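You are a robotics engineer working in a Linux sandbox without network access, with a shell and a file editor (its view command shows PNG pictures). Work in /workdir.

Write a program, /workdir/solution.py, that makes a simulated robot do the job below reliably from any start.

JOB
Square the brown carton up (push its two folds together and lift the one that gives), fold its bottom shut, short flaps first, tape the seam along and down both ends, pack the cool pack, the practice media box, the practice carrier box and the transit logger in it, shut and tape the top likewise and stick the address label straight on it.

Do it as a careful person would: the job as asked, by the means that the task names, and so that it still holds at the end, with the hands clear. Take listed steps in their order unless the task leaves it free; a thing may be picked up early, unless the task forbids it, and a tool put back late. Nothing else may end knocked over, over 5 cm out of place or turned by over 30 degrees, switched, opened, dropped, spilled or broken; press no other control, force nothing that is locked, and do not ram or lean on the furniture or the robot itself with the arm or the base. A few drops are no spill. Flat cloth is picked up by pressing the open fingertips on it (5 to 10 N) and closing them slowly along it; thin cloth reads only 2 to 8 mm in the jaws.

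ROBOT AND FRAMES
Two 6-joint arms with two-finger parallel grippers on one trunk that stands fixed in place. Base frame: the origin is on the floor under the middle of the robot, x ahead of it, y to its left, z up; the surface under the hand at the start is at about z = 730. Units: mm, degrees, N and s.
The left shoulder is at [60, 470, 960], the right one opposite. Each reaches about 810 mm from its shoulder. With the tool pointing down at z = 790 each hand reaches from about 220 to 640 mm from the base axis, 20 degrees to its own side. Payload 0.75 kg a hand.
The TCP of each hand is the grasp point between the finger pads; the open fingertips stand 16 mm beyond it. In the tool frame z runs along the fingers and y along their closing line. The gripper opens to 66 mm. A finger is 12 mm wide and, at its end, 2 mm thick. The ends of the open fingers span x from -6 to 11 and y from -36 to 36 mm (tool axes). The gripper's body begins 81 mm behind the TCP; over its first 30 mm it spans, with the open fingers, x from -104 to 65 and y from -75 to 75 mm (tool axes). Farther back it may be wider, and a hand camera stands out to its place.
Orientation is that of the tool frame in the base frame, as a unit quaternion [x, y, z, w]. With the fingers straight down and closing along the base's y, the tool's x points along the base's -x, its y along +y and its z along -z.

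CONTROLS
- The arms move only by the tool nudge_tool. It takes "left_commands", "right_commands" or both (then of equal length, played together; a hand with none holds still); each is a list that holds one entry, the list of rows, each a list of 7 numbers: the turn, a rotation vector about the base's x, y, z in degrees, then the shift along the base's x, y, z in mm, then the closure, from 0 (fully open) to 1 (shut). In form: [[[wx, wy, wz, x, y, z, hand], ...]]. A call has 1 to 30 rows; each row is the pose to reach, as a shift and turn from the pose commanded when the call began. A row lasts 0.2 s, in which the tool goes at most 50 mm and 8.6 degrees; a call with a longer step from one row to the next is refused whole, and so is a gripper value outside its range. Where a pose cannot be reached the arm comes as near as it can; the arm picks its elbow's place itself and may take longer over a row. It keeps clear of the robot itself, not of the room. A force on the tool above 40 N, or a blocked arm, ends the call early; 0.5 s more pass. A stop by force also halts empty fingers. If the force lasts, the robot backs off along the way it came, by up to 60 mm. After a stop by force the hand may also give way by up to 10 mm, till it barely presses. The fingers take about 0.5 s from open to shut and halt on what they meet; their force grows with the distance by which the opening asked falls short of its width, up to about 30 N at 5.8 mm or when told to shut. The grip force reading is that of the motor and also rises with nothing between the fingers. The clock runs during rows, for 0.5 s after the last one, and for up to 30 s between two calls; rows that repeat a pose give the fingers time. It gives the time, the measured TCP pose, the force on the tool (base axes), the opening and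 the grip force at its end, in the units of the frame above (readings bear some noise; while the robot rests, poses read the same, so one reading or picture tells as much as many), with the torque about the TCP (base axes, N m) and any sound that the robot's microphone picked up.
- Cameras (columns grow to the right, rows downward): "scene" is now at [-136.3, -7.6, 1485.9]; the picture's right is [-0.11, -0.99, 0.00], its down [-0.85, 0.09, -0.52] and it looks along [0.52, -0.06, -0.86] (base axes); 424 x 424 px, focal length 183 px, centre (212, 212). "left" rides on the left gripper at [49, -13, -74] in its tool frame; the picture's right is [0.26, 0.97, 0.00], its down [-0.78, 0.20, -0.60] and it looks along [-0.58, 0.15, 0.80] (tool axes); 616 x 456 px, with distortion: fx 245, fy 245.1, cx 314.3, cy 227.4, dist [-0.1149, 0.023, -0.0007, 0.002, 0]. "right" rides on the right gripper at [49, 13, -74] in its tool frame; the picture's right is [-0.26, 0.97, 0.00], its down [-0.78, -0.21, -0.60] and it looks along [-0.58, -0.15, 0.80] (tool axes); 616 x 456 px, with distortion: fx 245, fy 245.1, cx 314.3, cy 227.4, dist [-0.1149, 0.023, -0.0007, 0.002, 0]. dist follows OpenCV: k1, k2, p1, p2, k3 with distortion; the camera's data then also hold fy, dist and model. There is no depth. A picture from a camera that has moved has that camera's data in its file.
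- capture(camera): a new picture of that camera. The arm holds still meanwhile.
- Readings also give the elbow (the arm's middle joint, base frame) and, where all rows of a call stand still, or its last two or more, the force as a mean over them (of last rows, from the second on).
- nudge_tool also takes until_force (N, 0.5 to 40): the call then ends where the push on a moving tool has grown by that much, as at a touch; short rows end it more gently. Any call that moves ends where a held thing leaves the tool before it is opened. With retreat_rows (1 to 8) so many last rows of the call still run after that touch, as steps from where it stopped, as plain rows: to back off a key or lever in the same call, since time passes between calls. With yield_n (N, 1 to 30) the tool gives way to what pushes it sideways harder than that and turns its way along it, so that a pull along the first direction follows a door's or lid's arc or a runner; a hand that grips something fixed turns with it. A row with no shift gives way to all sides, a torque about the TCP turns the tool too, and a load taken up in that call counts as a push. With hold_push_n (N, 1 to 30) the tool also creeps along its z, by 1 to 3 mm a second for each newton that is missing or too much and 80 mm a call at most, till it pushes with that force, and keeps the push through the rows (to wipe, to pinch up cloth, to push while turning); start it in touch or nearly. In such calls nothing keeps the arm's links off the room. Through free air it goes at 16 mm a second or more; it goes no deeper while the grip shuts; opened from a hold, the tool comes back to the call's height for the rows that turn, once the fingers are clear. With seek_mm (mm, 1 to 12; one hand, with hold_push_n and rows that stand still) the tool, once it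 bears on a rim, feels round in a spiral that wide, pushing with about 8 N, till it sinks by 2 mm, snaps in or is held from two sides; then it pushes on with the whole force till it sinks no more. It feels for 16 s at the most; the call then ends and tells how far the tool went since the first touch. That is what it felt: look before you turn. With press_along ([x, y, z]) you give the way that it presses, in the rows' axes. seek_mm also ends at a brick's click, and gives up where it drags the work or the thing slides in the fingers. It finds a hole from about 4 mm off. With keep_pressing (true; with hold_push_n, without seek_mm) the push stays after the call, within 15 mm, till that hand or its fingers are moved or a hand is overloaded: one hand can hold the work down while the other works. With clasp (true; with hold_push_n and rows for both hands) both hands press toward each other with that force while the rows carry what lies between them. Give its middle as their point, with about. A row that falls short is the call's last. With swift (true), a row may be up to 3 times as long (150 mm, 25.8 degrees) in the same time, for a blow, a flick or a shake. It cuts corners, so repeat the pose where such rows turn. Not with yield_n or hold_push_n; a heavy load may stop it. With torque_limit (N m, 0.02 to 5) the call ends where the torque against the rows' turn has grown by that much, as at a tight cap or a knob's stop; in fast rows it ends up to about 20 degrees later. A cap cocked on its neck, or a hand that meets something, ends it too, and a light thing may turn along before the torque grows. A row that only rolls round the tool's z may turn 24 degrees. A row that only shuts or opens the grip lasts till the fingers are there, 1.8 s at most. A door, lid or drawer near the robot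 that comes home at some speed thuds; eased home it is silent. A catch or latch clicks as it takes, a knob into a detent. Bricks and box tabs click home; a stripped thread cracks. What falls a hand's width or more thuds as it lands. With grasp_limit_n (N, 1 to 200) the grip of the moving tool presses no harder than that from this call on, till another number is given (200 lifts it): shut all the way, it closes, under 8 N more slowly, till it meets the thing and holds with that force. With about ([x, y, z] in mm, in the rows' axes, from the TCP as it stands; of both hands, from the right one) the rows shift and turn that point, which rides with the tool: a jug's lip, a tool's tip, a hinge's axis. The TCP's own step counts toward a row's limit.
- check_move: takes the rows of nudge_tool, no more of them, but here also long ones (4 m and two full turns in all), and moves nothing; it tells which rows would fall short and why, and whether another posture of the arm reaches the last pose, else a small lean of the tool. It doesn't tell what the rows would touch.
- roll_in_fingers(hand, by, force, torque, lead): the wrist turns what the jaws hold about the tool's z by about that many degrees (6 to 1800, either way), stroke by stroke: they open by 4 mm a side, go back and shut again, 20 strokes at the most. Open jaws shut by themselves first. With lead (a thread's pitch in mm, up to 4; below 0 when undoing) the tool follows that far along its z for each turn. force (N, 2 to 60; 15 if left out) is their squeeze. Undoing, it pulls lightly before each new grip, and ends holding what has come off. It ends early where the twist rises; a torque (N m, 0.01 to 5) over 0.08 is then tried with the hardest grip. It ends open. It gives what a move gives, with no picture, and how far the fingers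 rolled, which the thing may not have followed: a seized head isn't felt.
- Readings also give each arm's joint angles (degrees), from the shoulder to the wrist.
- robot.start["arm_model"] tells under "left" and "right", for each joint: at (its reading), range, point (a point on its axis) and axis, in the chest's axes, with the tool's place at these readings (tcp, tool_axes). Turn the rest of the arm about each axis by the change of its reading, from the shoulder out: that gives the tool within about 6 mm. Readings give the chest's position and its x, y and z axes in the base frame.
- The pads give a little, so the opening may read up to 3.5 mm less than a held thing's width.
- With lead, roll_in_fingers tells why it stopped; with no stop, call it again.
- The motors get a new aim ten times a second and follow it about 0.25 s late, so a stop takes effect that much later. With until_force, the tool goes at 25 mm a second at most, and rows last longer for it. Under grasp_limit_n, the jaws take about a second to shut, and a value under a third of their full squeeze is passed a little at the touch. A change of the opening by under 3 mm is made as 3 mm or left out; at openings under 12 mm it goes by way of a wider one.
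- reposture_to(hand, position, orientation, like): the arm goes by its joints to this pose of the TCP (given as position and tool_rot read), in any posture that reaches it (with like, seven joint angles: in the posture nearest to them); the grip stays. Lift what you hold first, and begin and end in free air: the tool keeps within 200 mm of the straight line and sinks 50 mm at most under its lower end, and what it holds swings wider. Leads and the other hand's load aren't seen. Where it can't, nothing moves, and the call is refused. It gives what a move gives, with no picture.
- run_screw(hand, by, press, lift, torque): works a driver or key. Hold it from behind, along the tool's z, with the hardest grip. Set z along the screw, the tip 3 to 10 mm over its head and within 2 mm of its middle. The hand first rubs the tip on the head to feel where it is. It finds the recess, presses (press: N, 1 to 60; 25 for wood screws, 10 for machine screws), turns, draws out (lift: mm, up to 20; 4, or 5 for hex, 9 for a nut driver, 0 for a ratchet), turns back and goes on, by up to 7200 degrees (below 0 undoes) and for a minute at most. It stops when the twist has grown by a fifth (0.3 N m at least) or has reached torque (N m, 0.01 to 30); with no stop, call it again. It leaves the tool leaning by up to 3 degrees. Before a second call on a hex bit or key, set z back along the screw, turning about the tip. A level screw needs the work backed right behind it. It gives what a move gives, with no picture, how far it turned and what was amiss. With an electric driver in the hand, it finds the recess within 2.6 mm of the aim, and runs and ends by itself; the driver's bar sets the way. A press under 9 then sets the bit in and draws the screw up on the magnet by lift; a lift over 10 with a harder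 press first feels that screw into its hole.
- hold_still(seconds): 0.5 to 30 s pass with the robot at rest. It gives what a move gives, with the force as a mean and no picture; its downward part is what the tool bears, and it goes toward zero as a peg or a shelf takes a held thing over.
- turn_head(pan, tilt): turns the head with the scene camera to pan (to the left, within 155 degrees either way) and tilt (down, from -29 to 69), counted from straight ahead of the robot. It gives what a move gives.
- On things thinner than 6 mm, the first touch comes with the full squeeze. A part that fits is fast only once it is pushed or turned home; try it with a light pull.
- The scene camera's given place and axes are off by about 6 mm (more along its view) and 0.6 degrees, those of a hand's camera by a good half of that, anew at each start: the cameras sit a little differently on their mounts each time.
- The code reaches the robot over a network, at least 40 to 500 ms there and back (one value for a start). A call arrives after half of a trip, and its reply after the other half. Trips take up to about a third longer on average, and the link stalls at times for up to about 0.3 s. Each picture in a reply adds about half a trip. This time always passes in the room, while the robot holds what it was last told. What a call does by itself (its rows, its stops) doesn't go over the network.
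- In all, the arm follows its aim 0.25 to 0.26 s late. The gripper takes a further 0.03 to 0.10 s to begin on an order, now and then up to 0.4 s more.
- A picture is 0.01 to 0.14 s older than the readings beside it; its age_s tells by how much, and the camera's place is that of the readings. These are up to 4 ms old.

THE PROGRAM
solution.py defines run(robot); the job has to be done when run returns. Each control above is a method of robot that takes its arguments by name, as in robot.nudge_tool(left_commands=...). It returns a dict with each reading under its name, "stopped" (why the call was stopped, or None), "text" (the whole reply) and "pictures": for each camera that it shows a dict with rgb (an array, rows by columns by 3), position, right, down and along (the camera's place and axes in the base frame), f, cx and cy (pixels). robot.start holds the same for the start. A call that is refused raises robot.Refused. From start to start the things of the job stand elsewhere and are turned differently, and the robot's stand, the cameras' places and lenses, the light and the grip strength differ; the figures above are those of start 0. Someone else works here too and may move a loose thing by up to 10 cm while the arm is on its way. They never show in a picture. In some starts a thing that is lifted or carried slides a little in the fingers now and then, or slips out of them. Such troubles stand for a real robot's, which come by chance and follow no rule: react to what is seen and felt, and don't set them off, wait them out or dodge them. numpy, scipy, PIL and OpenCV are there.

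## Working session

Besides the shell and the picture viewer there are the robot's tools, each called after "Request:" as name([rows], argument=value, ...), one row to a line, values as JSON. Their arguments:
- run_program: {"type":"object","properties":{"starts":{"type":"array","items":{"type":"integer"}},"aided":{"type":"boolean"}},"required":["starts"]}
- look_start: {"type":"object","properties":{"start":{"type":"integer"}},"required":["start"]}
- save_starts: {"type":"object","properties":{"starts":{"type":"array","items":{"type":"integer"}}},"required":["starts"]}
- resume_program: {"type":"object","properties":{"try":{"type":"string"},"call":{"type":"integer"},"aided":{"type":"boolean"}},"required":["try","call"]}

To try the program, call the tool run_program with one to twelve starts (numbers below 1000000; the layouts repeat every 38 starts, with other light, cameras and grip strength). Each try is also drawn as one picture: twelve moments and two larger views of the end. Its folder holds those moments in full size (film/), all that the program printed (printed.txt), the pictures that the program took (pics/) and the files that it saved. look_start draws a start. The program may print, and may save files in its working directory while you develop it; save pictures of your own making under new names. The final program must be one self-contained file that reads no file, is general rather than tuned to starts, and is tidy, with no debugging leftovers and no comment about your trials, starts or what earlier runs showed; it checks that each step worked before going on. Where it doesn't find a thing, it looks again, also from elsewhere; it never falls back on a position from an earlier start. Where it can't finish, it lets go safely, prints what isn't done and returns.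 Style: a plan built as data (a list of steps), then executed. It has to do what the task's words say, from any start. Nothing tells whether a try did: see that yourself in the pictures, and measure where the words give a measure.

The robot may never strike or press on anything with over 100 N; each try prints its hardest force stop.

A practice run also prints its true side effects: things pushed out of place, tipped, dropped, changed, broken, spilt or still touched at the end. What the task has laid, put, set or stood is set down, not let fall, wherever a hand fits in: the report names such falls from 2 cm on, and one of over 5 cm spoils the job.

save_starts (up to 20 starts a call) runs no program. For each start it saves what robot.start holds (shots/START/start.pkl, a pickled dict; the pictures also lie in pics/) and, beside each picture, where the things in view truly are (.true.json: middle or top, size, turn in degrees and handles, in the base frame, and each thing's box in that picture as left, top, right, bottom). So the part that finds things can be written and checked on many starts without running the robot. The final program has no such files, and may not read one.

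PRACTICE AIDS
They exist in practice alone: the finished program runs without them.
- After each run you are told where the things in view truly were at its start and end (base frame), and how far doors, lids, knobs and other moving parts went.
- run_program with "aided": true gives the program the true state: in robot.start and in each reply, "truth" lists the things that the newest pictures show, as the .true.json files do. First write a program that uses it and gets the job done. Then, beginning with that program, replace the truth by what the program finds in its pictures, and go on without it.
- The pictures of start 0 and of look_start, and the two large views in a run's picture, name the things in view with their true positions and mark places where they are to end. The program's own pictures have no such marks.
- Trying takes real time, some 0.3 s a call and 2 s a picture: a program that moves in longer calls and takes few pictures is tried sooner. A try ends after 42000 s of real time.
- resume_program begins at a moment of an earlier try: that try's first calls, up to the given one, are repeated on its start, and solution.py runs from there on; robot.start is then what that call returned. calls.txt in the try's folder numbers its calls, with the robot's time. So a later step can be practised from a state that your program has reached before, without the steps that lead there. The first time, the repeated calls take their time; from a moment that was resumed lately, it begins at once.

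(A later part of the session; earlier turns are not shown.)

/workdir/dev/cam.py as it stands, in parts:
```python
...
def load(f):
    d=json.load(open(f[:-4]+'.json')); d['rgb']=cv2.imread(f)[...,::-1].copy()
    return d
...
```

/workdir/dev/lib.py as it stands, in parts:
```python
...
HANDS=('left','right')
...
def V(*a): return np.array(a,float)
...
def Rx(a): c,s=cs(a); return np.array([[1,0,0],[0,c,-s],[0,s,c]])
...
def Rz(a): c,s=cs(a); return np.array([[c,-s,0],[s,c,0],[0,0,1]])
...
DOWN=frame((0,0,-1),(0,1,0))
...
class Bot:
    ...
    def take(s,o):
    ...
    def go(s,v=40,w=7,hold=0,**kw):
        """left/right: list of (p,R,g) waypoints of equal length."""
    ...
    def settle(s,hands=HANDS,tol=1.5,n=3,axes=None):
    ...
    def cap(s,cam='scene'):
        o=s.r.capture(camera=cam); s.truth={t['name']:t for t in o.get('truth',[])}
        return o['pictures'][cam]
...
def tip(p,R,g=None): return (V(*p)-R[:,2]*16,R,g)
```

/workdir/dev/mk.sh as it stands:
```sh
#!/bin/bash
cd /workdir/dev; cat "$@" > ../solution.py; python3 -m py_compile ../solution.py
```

```bash
cd /workdir; ls dev runs; cat dev/lib.py; cat dev/e7.py
```

```text
dev:
ba.py
ba2.py
ba3.py
cam.py
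e1.py
e2.py
e3.py
e4.py
e5.py
e6.py
e7.py
kin.py
lib.py
lib0.py
mk.sh
mont.py
plot.py
servo.py

runs:
002_start1
003_start3
004_start3
005_start3
005_start41
006_start3
007_start3
008_start3
009_start3
010_start3
011_start3
012_start3
013_start3
import numpy as np, cv2, pickle, time
from scipy.spatial.transform import Rotation as Rot
np.set_printoptions(precision=1, suppress=True, linewidth=200)
HANDS=('left','right')
SH={'left':np.array([60.,470,960]),'right':np.array([60.,-470,960])}
L1,L2,L3=305.9,300.,199.7
OFF=11.25
LIM=np.array([[-175,175],[-104,70],[2,178],[-175,175],[-105,126],[-175,175.]])
def V(*a): return np.array(a,float)
X,Y,Z=np.eye(3)
def norm(v): return float(np.linalg.norm(v))
def unit(v): v=np.asarray(v,float); return v/np.linalg.norm(v)
def rot(axis,a): return Rot.from_rotvec(unit(axis)*np.radians(a)).as_matrix()
def cs(a): return np.cos(np.radians(a)),np.sin(np.radians(a))
def Rx(a): c,s=cs(a); return np.array([[1,0,0],[0,c,-s],[0,s,c]])
def Ry(a): c,s=cs(a); return np.array([[c,0,s],[0,1,0],[-s,0,c]])
def Rz(a): c,s=cs(a); return np.array([[c,-s,0],[s,c,0],[0,0,1]])
def rv(R): return np.degrees(Rot.from_matrix(R).as_rotvec())
def vr(v): return Rot.from_rotvec(np.radians(v)).as_matrix()
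def frame(z,y=None,x=None):
    z=unit(z)
    if y is not None:
        x=unit(np.cross(y,z)); y=np.cross(z,x)
    else:
        y=unit(np.cross(z,x)); x=np.cross(y,z)
    return np.column_stack([x,y,z])
DOWN=frame((0,0,-1),(0,1,0))
def fk(h,q):
    sg=-1 if h=='left' else 1
    R1=Rz(sg*q[0]); R3=R1@Ry(q[1]+q[2]); R=R3@Rz(sg*q[3])@Ry(q[4])@Rz(sg*q[5])
    return SH[h]+(R1@Ry(q[1]+OFF))[:,2]*L1+R3[:,2]*L2+R[:,2]*L3,R
def ik(h,p,R,near=None):
    sg=-1 if h=='left' else 1
    w=p-R[:,2]*L3-SH[h]
    yaw=np.degrees(np.arctan2(w[1],w[0])); r=np.hypot(w[0],w[1]); d=np.linalg.norm(w)
    el=np.degrees(np.arccos(np.clip((d*d-L1*L1-L2*L2)/(2*L1*L2),-1,1)))
    a=np.degrees(np.arctan2(r,w[2]))-np.degrees(np.arctan2(L2*np.sin(np.radians(el)),L1+L2*np.cos(np.radians(el))))
    M=(Rz(yaw)@Ry(a+el)).T@R
    out=[]
    for s in (1,-1):
        b=s*np.degrees(np.arccos(np.clip(M[2,2],-1,1)))
        c=np.degrees(np.arctan2(s*M[1,2],s*M[0,2])); e=np.degrees(np.arctan2(s*M[2,1],-s*M[2,0]))
        out.append(np.array([sg*yaw,a-OFF,el+OFF,sg*c,b,sg*e]))
    return out[0] if near is None else min(out,key=lambda q:abs(q-near).sum())
def margin(q): return min((q-LIM[:,0]).min(),(LIM[:,1]-q).min(),q[2]-OFF-8)
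OFFS={'left':V(.07,-.1,-.09,1.68,-2.09,-1),'right':V(-1.7,-.21,.28,2.61,.99,-.12)}
class Bot:
    def __init__(s,robot):
        s.r=robot; s.off=dict(OFFS); s.take(robot.start)
        s.cp={h:s.p[h].copy() for h in HANDS}; s.cR={h:s.R[h].copy() for h in HANDS}
        s.g={h:(0. if s.gap[h]>64 else 1. if s.gf[h]>5 else 1-s.gap[h]/66) for h in HANDS}
    def shift(s,h,p,R,sg):
        q=ik(h,p,R,s.q[h]); p0,R0=fk(h,q); p1,R1=fk(h,q+sg*s.off[h])
        return p+p1-p0,R1@R0.T@R
    def take(s,o):
        s.o=o; s.q={h:np.delete(V(*o[h+'_joint angles']),2) for h in HANDS}; s.p={}; s.R={}; s.raw={}
        for h in HANDS:
            s.raw[h]=V(*o[h+'_position']),Rot.from_quat(o[h+'_tool_rot']).as_matrix()
            s.p[h],s.R[h]=s.shift(h,*s.raw[h],1)
        s.f={h:V(*o[h+'_ft_force']) for h in HANDS}
        s.gap={h:o[h+'_finger_gap'] for h in HANDS}
        s.gf={h:o[h+'_grip_force'] for h in HANDS}
        for k,v in o.items():
            if 'sound' in k or 'heard' in k: print('SOUND',v)
    def show(s,tag='',hands=HANDS):
        for h in ([hands] if isinstance(hands,str) else hands):
            print(f"{tag} t={s.o['clock']:.0f} {h[0]} p={s.p[h]} e={s.p[h]-s.cp[h]} er={rv(s.R[h]@s.cR[h].T)} f={s.f[h]} gap={s.gap[h]} q={s.q[h].round().astype(int)}",(s.o.get('stopped') or '')[:90])
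    def go(s,v=40,w=7,hold=0,**kw):
        """left/right: list of (p,R,g) waypoints of equal length."""
        W={h:kw.pop(h) for h in HANDS if h in kw}
        W={h:(x if isinstance(x,list) else [x]) for h,x in W.items()}
        cur={h:(s.cp[h],s.cR[h],s.g[h]) for h in W}
        rows={h:[] for h in W}
        for i in range(len(next(iter(W.values())))):
            tg={h:tuple(c if a is None else a for a,c in zip(tuple(W[h][i])+(None,)*(3-len(W[h][i])),cur[h])) for h in W}
            n=max(int(np.ceil(max(norm(tg[h][0]-cur[h][0])/v,norm(rv(tg[h][1]@cur[h][1].T))/w,1e-3))) for h in W)
            for h in W:
                d=rv(tg[h][1]@cur[h][1].T)
                for k in range(1,n+1):
                    rows[h].append((cur[h][0]+(tg[h][0]-cur[h][0])*k/n,vr(d*k/n)@cur[h][1],tg[h][2]))
            cur=tg
        for h in W:
            rows[h]+=[rows[h][-1]]*hold
            m=min(margin(ik(h,p,R,s.q[h])) for p,R,g in rows[h])
            if m<1: print('LIMIT',h,m,ik(h,*rows[h][-1][:2],s.q[h]))
        N=len(next(iter(rows.values())))
        for i in range(0,N,30):
            cmd={}
            for h in W:
                p0,R0=s.shift(h,s.cp[h],s.cR[h],-1); cmd[h+'_commands']=[[]]
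                for p,R,g in rows[h][i:i+30]:
                    p,R=s.shift(h,p,R,-1); cmd[h+'_commands'][0].append([*map(float,rv(R@R0.T)),*map(float,p-p0),float(g)])
            s.take(s.r.nudge_tool(**cmd,**kw))
            for h in W: s.cp[h],s.cR[h],s.g[h]=rows[h][i:i+30][-1]
            if s.o['stopped']:
                'changed by as much' in s.o['stopped'] or print('STOP',s.o['stopped'][:90])
                for h in W: s.cp[h],s.cR[h]=s.p[h].copy(),s.R[h].copy()
                return s.o['stopped']
    def settle(s,hands=HANDS,tol=1.5,n=3,axes=None):
        hands=[hands] if isinstance(hands,str) else hands
        for i in range(n):
            W={}
            for h in hands:
                e=s.cp[h]-s.p[h]; r=rv(s.cR[h]@s.R[h].T)
                if axes is not None: e=e*axes
                if norm(e)>tol or norm(r)>tol*.6: W[h]=(s.cp[h]+e*.9,vr(r*.9)@s.cR[h])
            if not W: break
            keep=dict(s.cp),dict(s.cR); s.go(**W); s.cp,s.cR=keep
    def jump(s,h,p,R,like=None):
        q=ik(h,p,R,like)-s.off[h]; pp,RR=fk(h,q)
        s.take(s.r.reposture_to(hand=h,position=list(pp),orientation=list(Rot.from_matrix(RR).as_quat()),like=list(np.insert(q,2,0))))
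        s.cp[h],s.cR[h]=p,R
    def cap(s,cam='scene'):
        o=s.r.capture(camera=cam); s.truth={t['name']:t for t in o.get('truth',[])}
        return o['pictures'][cam]
    def box(s,tag='',cam='scene'):
        s.cap(cam); T=s.truth; c=T.get('brown carton')
        print(tag,'BOX',c and (c['centre'],c['yaw'],c['tilt']),' '.join(''.join(w[0] for w in n.split()[2:])+'=%d'%t['now'] for n,t in sorted(T.items(),key=lambda a:a[0].split()[::-1]) if 'now' in t and (t['now']>1 or t['now']<-1)))
CAMP={'left':V(49,-13,-74),'right':V(49,13,-74)}
CAMA={'left':V(-.58,.15,.80),'right':V(-.58,-.15,.80)}
CAMR={'left':V(.26,.97,0),'right':V(-.26,.97,0)}
def aim(h,eye,target,right):
    Rc=frame(V(*target)-V(*eye),x=right); Rt=frame(CAMA[h],x=CAMR[h]); R=Rc@Rt.T
    return V(*eye)-R@CAMP[h],R
def tip(p,R,g=None): return (V(*p)-R[:,2]*16,R,g)
def run(robot):
    b=Bot(robot); tz=lambda h:b.p[h]+b.R[h][:,2]*16
    def touch(h,extra=0):
        b.go(**{h:(b.cp[h]-Z*35,)},until_force=5,v=3); z=tz(h)[2]
        if extra: b.go(**{h:(b.cp[h]-Z*extra,)})
        return z
    RL=Ry(-25)@DOWN; RR=Rx(8)@Rz(-90)@DOWN
    b.go(left=[(V(330,150,950),DOWN),tip((400,30,800),DOWN),tip((400,30,760),DOWN)],right=[(V(380,-250,950),DOWN),tip((400,-170,820),DOWN),tip((400,-170,760),DOWN)]);  b.settle()
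    print(touch('left',2),touch('right',2))
    b.go(**{h:(b.cp[h]+X*48,) for h in HANDS},v=6); b.go(**{h:(b.cp[h]+Z*40,) for h in HANDS}); b.box()
    t=b.truth['brown carton inside']; Q=Rz(t['yaw']+90); c=V(*t['top'][:2],0)+Q@V(45,0,0); W=lambda x,y,z:c+Q@V(x,y,z); L=lambda h:Q.T@(tz(h)-c); RL=Q@RL; RR=Q@RR
    b.go(left=[tip(W(-142,20,800),RL),tip(W(-142,20,748),RL)],right=[tip(W(0,-120,800),RR),tip(W(0,-120,760),RR)]);  b.settle(); b.show('a','left')
    z=touch('left'); touch('right',2); print(z)
    b.go(left=tip(W(-138,20,z+6),RL),v=4); b.settle('left',tol=1)
    b.go(left=tip(W(-120,20,z+6),RL),v=3); print(L('left'),b.f['left']); b.box(); b.cap('left')
    for a in (12,25,40):
        c_,s=cs(a); b.go(left=tip(W(-47-68*c_,20,z+6+68*s),RL),v=3); print(L('left')); b.box()
    b.cap('left')
    b.go(left=[tip(W(-95,20,z+25),RL),tip(W(-105,20,z+15),RL)],v=4); b.box(); touch('left',3); print(L('left')); b.box(); b.cap('left')
    b.go(right=[tip(W(0,-120,790),RR),tip(W(0,-282,790),RR),tip(W(0,-282,748),RR)]); b.settle('right'); z=touch('right')
    b.go(right=tip(W(0,-258,z+1),RR),v=4); b.show('f'); b.box()
    for th in (8,20,35,50,65):
        c_,s=cs(th); b.go(right=tip(W(0,-110-140*c_,730+140*s),Q@Rx(8+th*.5)@Rz(-90)@DOWN),v=5); print(L('right')); b.box(th)
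    b.cap('left'); b.cap('right')
    b.go(right=(b.cp['right']+V(0,-110,20),),v=8); b.box('rel')
    robot.hold_still(seconds=10); b.box('rel')
```

```bash
cd /workdir; ls runs/013_start3 runs/013_start3/pics; cat runs/013_start3/printed.txt; cat dev/cam.py; cat dev/mont.py
```

```text
runs/013_start3:
calls.txt
film
film.png
pics
printed.txt
solution.py

runs/013_start3/pics:
000_left.json
000_left.png
000_right.json
000_right.png
000_scene.json
000_scene.png
013_scene.json
013_scene.png
028_scene.json
028_scene.png
029_left.json
029_left.png
031_scene.json
031_scene.png
033_scene.json
033_scene.png
035_scene.json
035_scene.png
036_left.json
036_left.png
038_scene.json
038_scene.png
041_scene.json
041_scene.png
042_left.json
042_left.png
049_scene.json
049_scene.png
051_scene.json
051_scene.png
053_scene.json
053_scene.png
055_scene.json
055_scene.png
057_scene.json
057_scene.png
059_scene.json
059_scene.png
060_left.json
060_left.png
061_right.json
061_right.png
063_scene.json
063_scene.png
066_scene.json
066_scene.png
738.7884392977883 742.2350957869697
 BOX ([419.0, -14.0, 732.0], -90.0, 0) bw=178 lw=2
a t=22 l p=[271.9   5.8 761.5] e=[ 0.7 -0.2 -1. ] er=[ 0.1 -0.1  0.1] f=[-1.2  6.2  3.2] gap=66.0 q=[ 75  44  86 -35  50  98] 
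731.6527740980719
[-119.6   19.6  743. ] [-1.1  1.5 -1.6]
 BOX ([420.0, -13.0, 732.0], -90.0, 0) bw=178 lw=2
[-114.9   19.8  749.8]
 BOX None bw=178 lw=2
[-109.5   19.6  764.7]
 BOX None bw=178 lw=2
[-100.2   18.3  778.9]
 BOX None bw=178 lw=2
 BOX None bw=178 lw=2
[-101.2   13.2  741.7]
 BOX None bw=178 lw=2
f t=58 l p=[312.3  -0.  756.2] e=[0.4 0.4 3.1] er=[-0.2  0.   0.2] f=[-2.   3.8  3.4] gap=66.0 q=[ 70  47  82 -35  48  94] 
f t=58 r p=[ 420.3 -286.1  748.1] e=[  0.3 -11.8   1.3] er=[-0.3  0.3 -0.7] f=[-4.3 -6.8  2.1] gap=66.0 q=[ 25  32 110  10  35 104] 
 BOX None bw=178 lw=2
[  -3.3 -256.4  742.7]
8 BOX None bw=178 lw=2
[  -2.3 -242.9  771.6]
20 BOX None bw=178 lw=2
[  -2.2 -226.9  803.1]
35 BOX None bw=178 lw=2
[  -3.7 -203.6  828.6]
50 BOX None bw=178 lw=2
[  -2.8 -173.2  850.3]
65 BOX None bw=178 lw=2
rel BOX None bw=178 lw=2
rel BOX None bw=178 lw=2
import json,cv2,numpy as np
from lib import *
def load(f):
    d=json.load(open(f[:-4]+'.json')); d['rgb']=cv2.imread(f)[...,::-1].copy()
    return d
class Cam:
    def __init__(s,d):
        s.im=d['rgb']; s.p=V(*d['position']); R=np.column_stack([d['right'],d['down'],d['along']]); s.R=Rot.from_matrix(R).as_matrix()
        s.K=np.array([[d['f'],0,d['cx']],[0,d.get('fy',d['f']),d['cy']],[0,0,1.]]); s.D=V(*d.get('dist',[0]*5))
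    def proj(s,P):
        P=np.asarray(P,float); c=(P-s.p)@s.R; z=np.maximum(c[...,2],1e-3); x=c[...,0]/z; y=c[...,1]/z
        r2=np.minimum(x*x+y*y,9); k1,k2,p1,p2,k3=s.D; a=1+k1*r2+k2*r2*r2+k3*r2**3
        xd=x*a+2*p1*x*y+p2*(r2+2*x*x); yd=y*a+p1*(r2+2*y*y)+2*p2*x*y
        return np.stack([xd*s.K[0,0]+s.K[0,2],yd*s.K[1,1]+s.K[1,2]],-1)
    def ray(s,uv):
        uv=np.asarray(uv,float); n=cv2.undistortPointsIter(uv.reshape(-1,1,2),s.K,s.D,None,None,(3,40,1e-6)).reshape(-1,2)
        return (np.c_[n,np.ones(len(n))]@s.R.T).reshape(uv.shape[:-1]+(3,))
    def hit(s,uv,z):
        r=s.ray(uv); return s.p+r*((z-s.p[2])/r[...,2:3])
    def ortho(s,x0,x1,y0,y1,z,res=1.):
        X,Y=np.meshgrid(np.arange(x1,x0,-res),np.arange(y1,y0,-res),indexing='ij')
        uv=s.proj(np.stack([X,Y,X*0+z],-1)).astype('float32')
        return cv2.remap(s.im,uv[...,0],uv[...,1],cv2.INTER_CUBIC)
def grid(im,x0,x1,y0,y1,res,step=50):
    im=im.copy()
    for x in range(int(np.ceil(x0/step))*step,int(x1),step):
        r=int((x1-x)/res); im[r:r+1,::3]=(255,0,0); cv2.putText(im,str(x),(0,r),0,.4,(255,0,0),1)
    for y in range(int(np.ceil(y0/step))*step,int(y1),step):
        r=int((y1-y)/res); im[::3,r:r+1]=(255,0,0); cv2.putText(im,str(y),(r,12),0,.4,(255,0,0),1)
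    return im
def fixcam(c,h,q,off=OFFS):
    p0,R0=fk(h,q); p1,R1=fk(h,q+off[h]); D=R1@R0.T
    c.p=p1+D@(c.p-p0); c.R=D@c.R; return c
import sys,cv2,numpy as np
# usage: mont.py out cols scale rot files...
out,cols,sc,rot=sys.argv[1],int(sys.argv[2]),float(sys.argv[3]),int(sys.argv[4])
ims=[]
for f in sys.argv[5:]:
    im=cv2.imread(f)
    if rot and ('_left' in f or '_right' in f): im=im[::-1,::-1]
    im=cv2.resize(im,None,fx=sc,fy=sc,interpolation=cv2.INTER_CUBIC if sc>1 else cv2.INTER_AREA).copy()
    cv2.putText(im,f.split('/')[-1][:-4],(3,14),0,.45,(0,0,255),1); ims.append(im)
H=max(i.shape[0] for i in ims);W=max(i.shape[1] for i in ims)
ims=[cv2.copyMakeBorder(i,0,H-i.shape[0],0,W-i.shape[1],0) for i in ims]
while len(ims)%cols: ims.append(ims[0]*0)
cv2.imwrite(out,np.vstack([np.hstack(ims[i:i+cols]) for i in range(0,len(ims),cols)]))
```

```bash
cd /workdir; python dev/mont.py tmp/m.png 2 1 1 runs/013_start3/pics/0{29,36,42,60}_left.png
```

```text
(no output)
```

View /workdir/tmp/m.png

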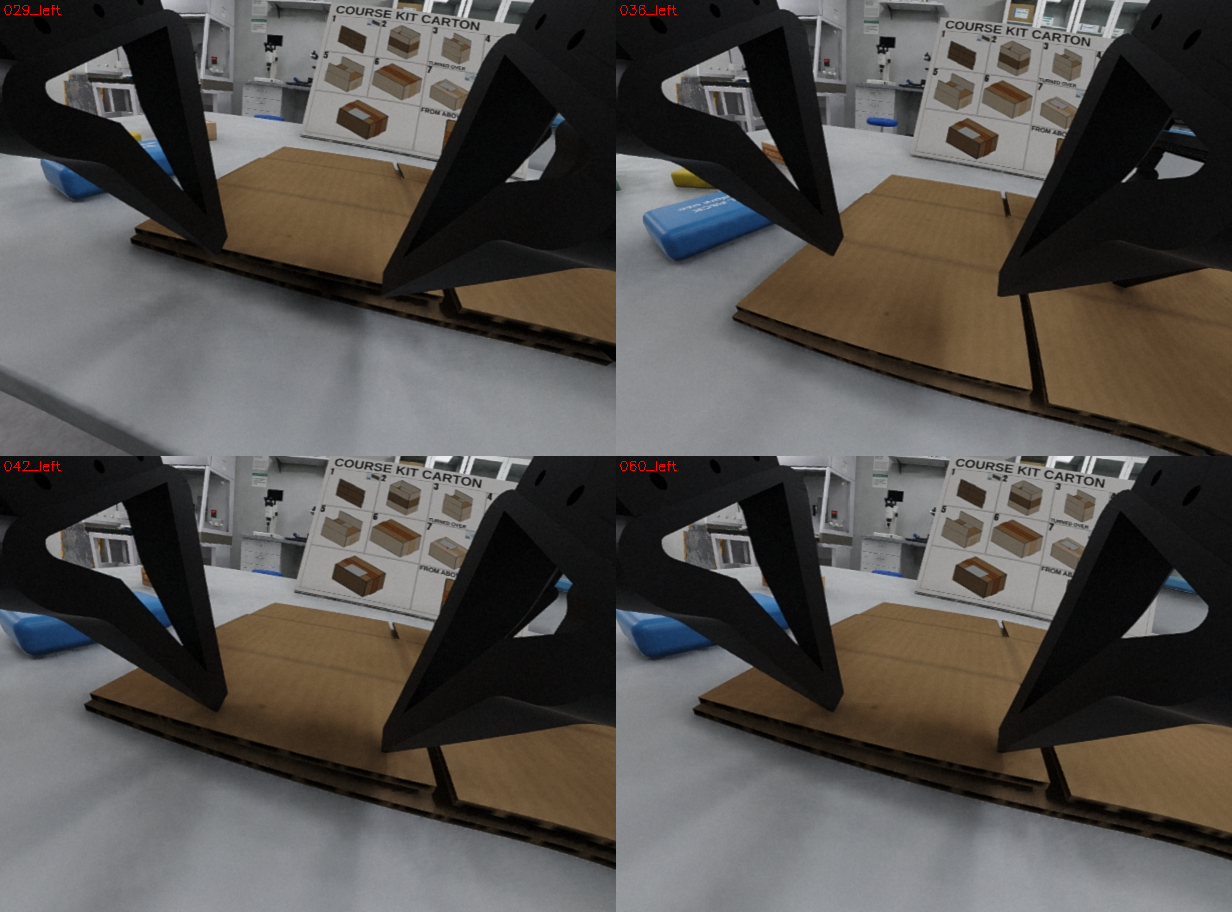

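View /workdir/start0/pics/000_scene.png

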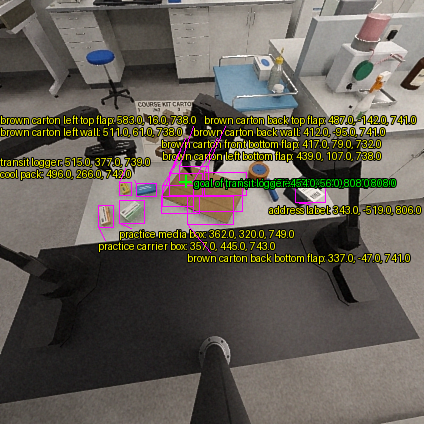

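```bash
cd /workdir; cat dev/e6.py; cat runs/011_start3/printed.txt | cut -c1-200 | tail -40; python - <<'E'
import json
d=json.load(open('shots/3/pics/000_scene.true.json')) if __import__('os').path.exists('shots/3/pics/000_scene.true.json') else None
print(json.dumps(d)[:2500])
E
```

```text
def run(robot):
    b=Bot(robot)
    b.go(left=(V(350,250,950),DOWN),right=(V(350,-300,950),DOWN))
    b.go(left=[tip((367,118,850),DOWN,1),tip((367,118,742),DOWN),tip((367,250,742),DOWN),tip((367,240,900),DOWN,0)],v=15)
    R0=Rz(-90)@DOWN
    b.go(right=[tip((420,-298,850),R0),tip((420,-298,750),R0)]); b.settle('right'); b.go(right=[tip((420,-298,730),R0),tip((420,-235,730),R0),tip((420,-245,830),R0)],v=8)
    tl=tr=22
    for zl,zr in ((0,2),(0,4),(0,6),(0,8),(2,3),(2,5),(2,7),(4,4),(4,7)):
        name=f'{zl},{zr}'
        b.cap(); t=b.truth['brown carton inside']; Ry_=Rz(t['yaw']+90); c=V(*t['top'][:2],0)+Ry_@V(45,0,0)
        W=lambda y,z:c+Ry_@V(0,y,z)
        R={'left':Ry_@Rx(-tl)@Rz(90)@DOWN,'right':Ry_@Rx(tr)@Rz(-90)@DOWN}; Y0={'left':130,'right':-280}; sg={'left':-1,'right':1}
        b.go(**{h:[tip(W(Y0[h],800),R[h]),tip(W(Y0[h],745),R[h])] for h in HANDS}); b.settle()
        z={}; tz=lambda h:b.p[h][2]+b.R[h][2,2]*16
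        for h in HANDS:
            b.go(**{h:(b.cp[h]-Z*25,)},until_force=5,v=3); z[h]=tz(h)
        z0=dict(z); z['left']+=zl; z['right']+=zr
        b.go(**{h:tip(W(Y0[h]+sg[h]*4,z[h]+2),R[h]) for h in HANDS},v=4)
        for h in HANDS: b.cp[h]=b.cp[h]-2*Z
        b.settle(tol=.8,axes=V(1,0,1))
        b.go(**{h:(b.cp[h]+sg[h]*Ry_@Y*14,) for h in HANDS},v=4); b.settle(tol=.8,axes=V(0,0,1),n=2)
        b.go(**{h:(b.cp[h]+sg[h]*Ry_@Y*18,) for h in HANDS},v=4)
        msg=f"{name} {V(*[tz(h)-z0[h] for h in HANDS])} {b.f['left'][1]} {b.f['right'][1]}"
        b.go(right=(b.cp['right']+Z*28,),v=2); b.box(msg)
        if b.truth.get('brown carton back wall',{}).get('now',178)<175: return
        b.go(**{h:(b.p[h]-sg[h]*Ry_@Y*25,) for h in HANDS},v=6)
        b.go(**{h:(b.cp[h]+Z*60,) for h in HANDS})
0,2 [-0.8  3.2] 21.3 -16.2 BOX ([417.0, 35.0, 736.0], -90.0, 2) bw=177 lw=2
0,4 [3.3 8.1] 22.6 -21.5 BOX ([423.0, 22.0, 732.0], -90.0, 0) bw=178 lw=2
0,6 [-0.   9.6] 17.9 -16.0 BOX ([430.0, 4.0, 732.0], -90.0, 0) bw=178 lw=2
0,8 [ 2.7 12.9] 5.0 -3.0 BOX ([440.0, -8.0, 732.0], -89.0, 0) bw=178 lw=2
2,3 [2.9 8.5] 5.3 -2.4 BOX ([442.0, -24.0, 732.0], -89.0, 0) bw=178 lw=2
2,5 [ 3.4 10.1] 5.9 -1.9 BOX ([447.0, -39.0, 732.0], -88.0, 0) bw=178 lw=2
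2,7 [3.2 9.3] 6.3 -2.0 BOX ([448.0, -47.0, 732.0], -88.0, 0) bw=178 lw=2
4,4 [4.6 7.1] 7.0 -0.7 BOX ([449.0, -56.0, 732.0], -88.0, 0) bw=178 lw=2
4,7 [ 4.2 10.8] 6.9 -0.3 BOX ([449.0, -56.0, 732.0], -88.0, 0) bw=178 lw=2
{"time_s": 0.0, "things": [{"name": "brown carton", "centre": [420.0, -15.0, 732.0], "size": [220.0, 101.0, 4.0], "yaw": -90.0, "tilt": 0, "foot_top_z": [730.0, 733.0]}, {"name": "cool pack", "centre": [367.0, 174.0, 742.0], "size": [100.0, 54.0, 24.0], "yaw": 162.0, "tilt": 0, "foot_top_z": [730.0, 754.0], "box": [138, 175, 159, 200]}, {"name": "brown carton inside", "top": [375.0, -15.0, 808.0], "size": [208.0, 138.0], "yaw": -90.0}, {"name": "practice media box", "centre": [363.0, 392.0, 749.0], "size": [90.0, 54.0, 38.0], "yaw": -106.0, "tilt": 0, "foot_top_z": [730.0, 768.0], "box": [75, 183, 107, 202]}, {"name": "practice carrier box", "centre": [549.0, 256.0, 743.0], "size": [100.0, 40.0, 26.0], "yaw": -108.0, "tilt": 0, "foot_top_z": [730.0, 756.0], "box": [116, 147, 143, 161]}, {"name": "transit logger", "centre": [432.0, 276.0, 739.0], "size": [68.0, 40.0, 18.0], "yaw": 107.0, "tilt": 0, "foot_top_z": [730.0, 748.0], "box": [114, 170, 133, 184]}, {"name": "address label", "centre": [375.0, -535.0, 806.0], "size": [76.0, 114.0, 0.0], "yaw": -90.0, "tilt": 0, "foot_top_z": [805.0, 806.0], "box": [312, 148, 341, 172]}, {"name": "brown carton back bottom flap", "centre": [331.0, -165.0, 741.0], "handles": [[301.0, -201.0, 741.0]], "moves": "turns", "axis": [0.0, -1.0, 0.0], "pivot": [369.0, -165.0, 741.0], "now": 0.0, "shut_open": [90.0, 0.0], "box": [206, 177, 262, 198]}, {"name": "brown carton back wall", "centre": [420.0, -165.0, 741.0], "moves": "turns", "axis": [-1.0, 0.0, 0.0], "pivot": [420.0, -275.0, 739.0], "now": 178.0, "shut_open": [90.0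, 0.0], "box": [203, 157, 259, 182]}, {"name": "brown carton front bottom flap", "centre": [331.0, -15.0, 732.0], "handles": [[301.0, 21.0, 732.0]], "moves": "turns", "axis": [0.0, 1.0, 0.0], "pivot": [369.0, -15.0, 732.0], "now": 0.0, "shut_open": [90.0, 0.0], "box": [170, 183, 225, 203]}, {"name": "brown carton left bottom flap", "centre": [335.0, 20.0, 738.0], "handles": [[305.0, -4.0, 739.0]], "moves": "turns", "axis": [0.0, -1.0, 0.03], "pivot": [373.0, 20.0, 738.0], "now": 0.0, "shut_open": [90.0, 0.0], "box": [169, 181, 207, 201]}, {"name": "brown carton left wall", "centre": [420.0, 20.0, 738.0], "moves": "turns", "axis": [-1.0, 0.0, 0.0], "pivot": [420.0, -55.0, 739.0], "now": 2.0, "shut_open": [90.0, 0.0], "box": [168, 163, 205, 185]}, {"name": "brown carton back top flap", "centre": [509.0, -165.0, 741.0], "handles": [[539.0, -165.0, 741.0]], "moves": "turns", "axis": [0.0, 1.0, 0.0], "pivot": [4
```

```bash
cd /workdir; cat > dev/e8.py <<'E'
def run(robot):
    b=Bot(robot); tz=lambda h:b.p[h]+b.R[h][:,2]*16
    b.go(left=(V(350,250,950),DOWN),right=(V(350,-300,950),DOWN))
    b.go(left=[tip((367,118,850),DOWN,1),tip((367,118,742),DOWN),tip((367,250,742),DOWN),tip((367,240,900),DOWN,0)],v=15)
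    R0=Rz(-90)@DOWN
    b.go(right=[tip((420,-298,850),R0),tip((420,-298,750),R0)]); b.settle('right'); b.go(right=[tip((420,-298,730),R0),tip((420,-235,730),R0),tip((420,-245,830),R0)],v=8)
    def ang(tag):
        b.cap(); T=b.truth
        print(tag,[T[k]['now'] for k in ('brown carton back wall','brown carton left wall') if k in T],T.get('brown carton',{}).get('tilt'),tz('left'),tz('right'),b.f['left'],b.f['right'],(b.o['stopped'] or '')[:40])
        return T.get('brown carton back wall',{}).get('now',178)<170
    for tl,tr,up in ((22,0,'right'),(22,5,'left'),(14,10,'right'),(14,14,'left'),(28,14,'right')):
        b.cap(); t=b.truth['brown carton inside']; Q=Rz(t['yaw']+90); c=V(*t['top'][:2],0)+Q@V(45,0,0)
        W=lambda y,z:c+Q@V(0,y,z)
        R={'left':Q@Rx(-tl)@Rz(90)@DOWN,'right':Q@Rx(tr)@Rz(-90)@DOWN}; Y0={'left':130,'right':-280}; sg={'left':-1,'right':1}
        b.go(**{h:[tip(W(Y0[h],800),R[h]),tip(W(Y0[h],745),R[h])] for h in HANDS}); b.settle()
        for h in HANDS: b.go(**{h:(b.cp[h]-Z*25,)},until_force=5,v=3)
        b.go(**{h:(b.cp[h]+sg[h]*Q@Y*20-Z*3,) for h in HANDS},v=4); ang((tl,tr,up))
        for lift in (0,20,30):
            rows={h:[[0,0,0,0,0,(lift*(k+1)/15 if h==up else 0),0] for k in range(15)] for h in HANDS}
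            b.take(robot.nudge_tool(left_commands=[rows['left']],right_commands=[rows['right']],hold_push_n=30,clasp=True))
            if lift==0 and tr==0: print(b.o['text'][:500])
            if ang(lift): return
        for h in HANDS: b.cp[h]=b.p[h].copy(); b.cR[h]=b.R[h].copy()
        b.go(**{h:(b.p[h]-sg[h]*Q@Y*25,) for h in HANDS},v=6)
        b.go(**{h:(b.cp[h]+Z*60,) for h in HANDS})
E
dev/mk.sh dev/lib.py dev/e8.py 2>&1 || cat dev/mk.sh; head -c 300 solution.py
```

```text
cat: dev/lib.py: No such file or directory
cat: dev/e8.py: No such file or directory
```

```bash
cd /workdir; cat dev/mk.sh; dev/mk.sh lib.py e8.py; wc solution.py
```

```text
#!/bin/bash
cd /workdir/dev; cat "$@" > ../solution.py; python3 -m py_compile ../solution.py
 150  567 8674 solution.py
```

Request:
run_program(starts=[3], aided=true)

```text
start 3: the program ran to its end; ended at 129 s after 93 calls; force stops 5, the hardest at 41 N; side effects: none; picture: runs/014_start3/film.png
truly, at the start (base frame, mm): brown carton middle [420.0, -15.0, 732.0], turned -90.0 degrees; cool pack middle [367.0, 174.0, 742.0], turned 162.0 degrees; brown carton inside top [375.0, -15.0, 808.0], turned -90.0 degrees; practice media box middle [363.0, 392.0, 749.0], turned -106.0 degrees; practice carrier box middle [549.0, 256.0, 743.0], turned -108.0 degrees; transit logger middle [432.0, 276.0, 739.0], turned 107.0 degrees; address label middle [375.0, -535.0, 806.0], turned -90.0 degrees; brown carton back bottom flap middle [331.0, -165.0, 741.0], turned to 0.0 degrees (shut 90.0, open 0.0); brown carton back wall middle [420.0, -165.0, 741.0], turned to 178.0 degrees (shut 90.0, open 0.0); brown carton front bottom flap middle [331.0, -15.0, 732.0], turned to 0.0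 degrees (shut 90.0, open 0.0); brown carton left bottom flap middle [335.0, 20.0, 738.0], turned to 0.0 degrees (shut 90.0, open 0.0); brown carton left wall middle [420.0, 20.0, 738.0], turned to 2.0 degrees (shut 90.0, open 0.0); brown carton back top flap middle [509.0, -165.0, 741.0], turned to 0.0 degrees (shut 90.0, open 0.0); brown carton front top flap middle [509.0, -15.0, 732.0], turned to 0.0 degrees (shut 90.0, open 0.0); brown carton left top flap middle [505.0, 20.0, 738.0], turned to 0.0 degrees (shut 90.0, open 0.0); blue tape gun middle [444.0, -391.0, 759.0], turned 10.0 degrees
truly, at the end (base frame, mm): brown carton middle [574.0, 162.0, 732.0], turned -92.0 degrees; cool pack middle [392.0, 290.0, 742.0], turned 125.0 degrees; brown carton inside top [529.0, 163.0, 808.0], turned -92.0 degrees; practice media box middle [363.0, 392.0, 749.0], turned -106.0 degrees; practice carrier box middle [550.0, 339.0, 743.0], turned -96.0 degrees; transit logger middle [443.0, 323.0, 739.0], turned 121.0 degrees; address label middle [375.0, -535.0, 806.0], turned -90.0 degrees; brown carton back wall middle [569.0, 12.0, 741.0], turned to 178.0 degrees (shut 90.0, open 0.0); brown carton left wall middle [575.0, 197.0, 738.0], turned to 2.0 degrees (shut 90.0, open 0.0); brown carton left bottom flap middle [490.0, 200.0, 738.0], turned to 0.0 degrees (shut 90.0, open 0.0); brown carton back bottom flap middle [481.0, 15.0, 741.0], turned to 0.0 degrees (shut 90.0, open 0.0); brown carton back top flap middle [658.0, 10.0, 741.0], turned to -0.2 degrees (shut 90.0, open 0.0); brown carton left top flap middle [660.0, 195.0, 738.0], turned to -0.2 degrees (shut 90.0, open 0.0); brown carton front bottom flap middle [485.0, 165.0, 732.0], turned to 0.2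 degrees (shut 90.0, open 0.0); carton leaflet middle [793.0, -101.0, 863.0], turned -91.0 degrees; blue tape gun middle [444.0, -391.0, 759.0], turned 10.0 degrees
truly, parts that move: brown carton back bottom flap turns from 90 (shut) to 0 (open) degrees: 0 at the start, 0 to 0 on the way, 0 at the end; brown carton back wall turns from 90 (shut) to 0 (open) degrees: 178 at the start, 175 to 178 on the way, 178 at the end; brown carton front bottom flap turns from 90 (shut) to 0 (open) degrees: 0 at the start, 0 to 0.2 on the way, 0.2 at the end; brown carton left bottom flap turns from 90 (shut) to 0 (open) degrees: 0 at the start, 0 to 0 on the way, 0 at the end; brown carton left wall turns from 90 (shut) to 0 (open) degrees: 2 at the start, 2 to 5 on the way, 2 at the end; brown carton back top flap turns from 90 (shut) to 0 (open) degrees: 0 at the start, -0.2 to 0 on the way, -0.2 at the end; brown carton front top flap turns from 90 (shut) to 0 (open) degrees: 0 at the start, 0 to 0.6 on the way, 0.5 at the end; brown carton left top flap turns from 90 (shut) to 0 (open) degrees: 0 at the start, -0.2 to 0 on the way, -0.2 at the end
d): the force 
30 [175.0, 5.0] 1 [474.3 143.6 730.4] [ 471.9 -244.6  751. ] [0.7 0.1 2. ] [ 1.7  0.6 -0.1] stopped in row 14 (left hand): the force
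(22, 5, 'left') [178.0, 2.0] 0 [468.6 149.3 731. ] [ 477.  -238.3  730.1] [-12.3  11.8   9.5] [-8.3 -8.   4.6] 
0 [178.0, 2.0] 0 [493.8 145.4 730.6] [ 498.  -242.3  729.9] [ 2.4 -0.1  1.9] [3.9 1.2 4.2] stopped in row 10 (left hand): the force
20 [177.5, 2.5] 1 [536.1 146.3 736.4] [ 529.6 -243.8  729.9] [ 4.9 -2.8 -0.3] [3.9 1.7 2.1] stopped in row 15 (right hand): the arm 
30 [178.0, 2.0] 1 [579.8 149.2 750.5] [ 560.2 -242.4  731. ] [ 9.2 -4.8 -0.2] [8.8 4.5 1.3] stopped in row 15 (left hand): the arm w
(14, 10, 'right') [178.0, 2.0] 0 [573.9 143.9 741.8] [ 561.3 -227.8  731.6] [-13.3   6.2   2. ] [-9.1 -4.6  2.5] 
0 [178.0, 2.0] 0 [571.6 112.2 740.6] [ 563.  -191.7  731.4] [-13.8   7.5   2.5] [-9.3 -6.1  2.1] 
20 [178.0, 2.0] 0 [571.6 112.4 740.6] [ 563.9 -190.4  732. ] [-11.    6.4   2.7] [-9.6 -7.1  1.5] 
30 [178.0, 2.0] 0 [572.2 113.  740.7] [ 566.2 -189.7  732.7] [-10.    6.9   3.6] [-10.   -7.6   1.8] 
STOP stopped in row 1 (left hand): the force on the tool passed its limit at 40 N (the readings
(14, 14, 'left') [178.0, 2.0] 0 [573.9 204.  758.6] [ 563.6 -160.4  737.2] [-9.4  4.5  1.6] [-10.2  -6.6   1.7] 
0 [178.0, 2.0] 1 [572.1 137.4 754.5] [ 565.2 -100.   737.8] [-12.3   7.1   1.8] [3.5 2.3 0.2] 
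20 [178.0, 2.0] 0 [571.9 131.5 755.4] [563.8 -99.6 735.4] [-12.9   6.8   2.7] [-9.4 -6.1  1. ] 
30 [178.0, 2.0] 0 [571.4 125.3 757. ] [563.4 -98.  736. ] [-11.9   6.2   1.5] [-9.9 -6.9  1.4] 
LIMIT right 0.46523999603265054 [ 30.4  65.1  41.7  13.1  67.  116.7]
LIMIT right -8.0 [ 31.5  76.7  16.5  12.2  79.8 119.1]
LIMIT right -15.666862060542229 [ 31.5  85.7  11.2  12.2  77.8 118.7]
LIMIT right -11.8834542347374 [ 31.5  81.9  11.2  12.3  79.8 118.6]
LIMIT right -10.81468818740774 [ 31.5  80.8  11.2  12.3  81.4 119.1]
LIMIT right -11.654469672534617 [ 31.5  81.7  11.2  12.2  80.1 119.2]
LIMIT right -10.389422506881672 [ 33.3  80.4  11.2  11.5  81.  121.8]
(28, 14, 'right') [178.0, 2.0] 0 [574.5 307.3 757.9] [ 567.9 -104.2  737.7] [-4.9  2.   3.3] [-6.3 -4.4  0. ] 
0 [178.0, 2.0] 0 [572.8 298.9 758.1] [ 567.9 -101.   741.3] [-5.3  1.4  2.3] [-11.6  -8.7   1.6] 
20 [178.0, 2.0] 1 [572.2 290.5 758.9] [566.3 -98.5 740.1] [-7.9  1.   2.4] [6.7 4.9 0.3] 
30 [178.0, 2.0] 0 [572.9 284.4 760.1] [566.1 -98.2 741.1] [-7.8  1.6  2.8] [-8.6 -6.8  2.5] 
LIMIT right 0.6617252163231484 [ 30.2  65.   40.8  12.9  67.5 115.8]
```

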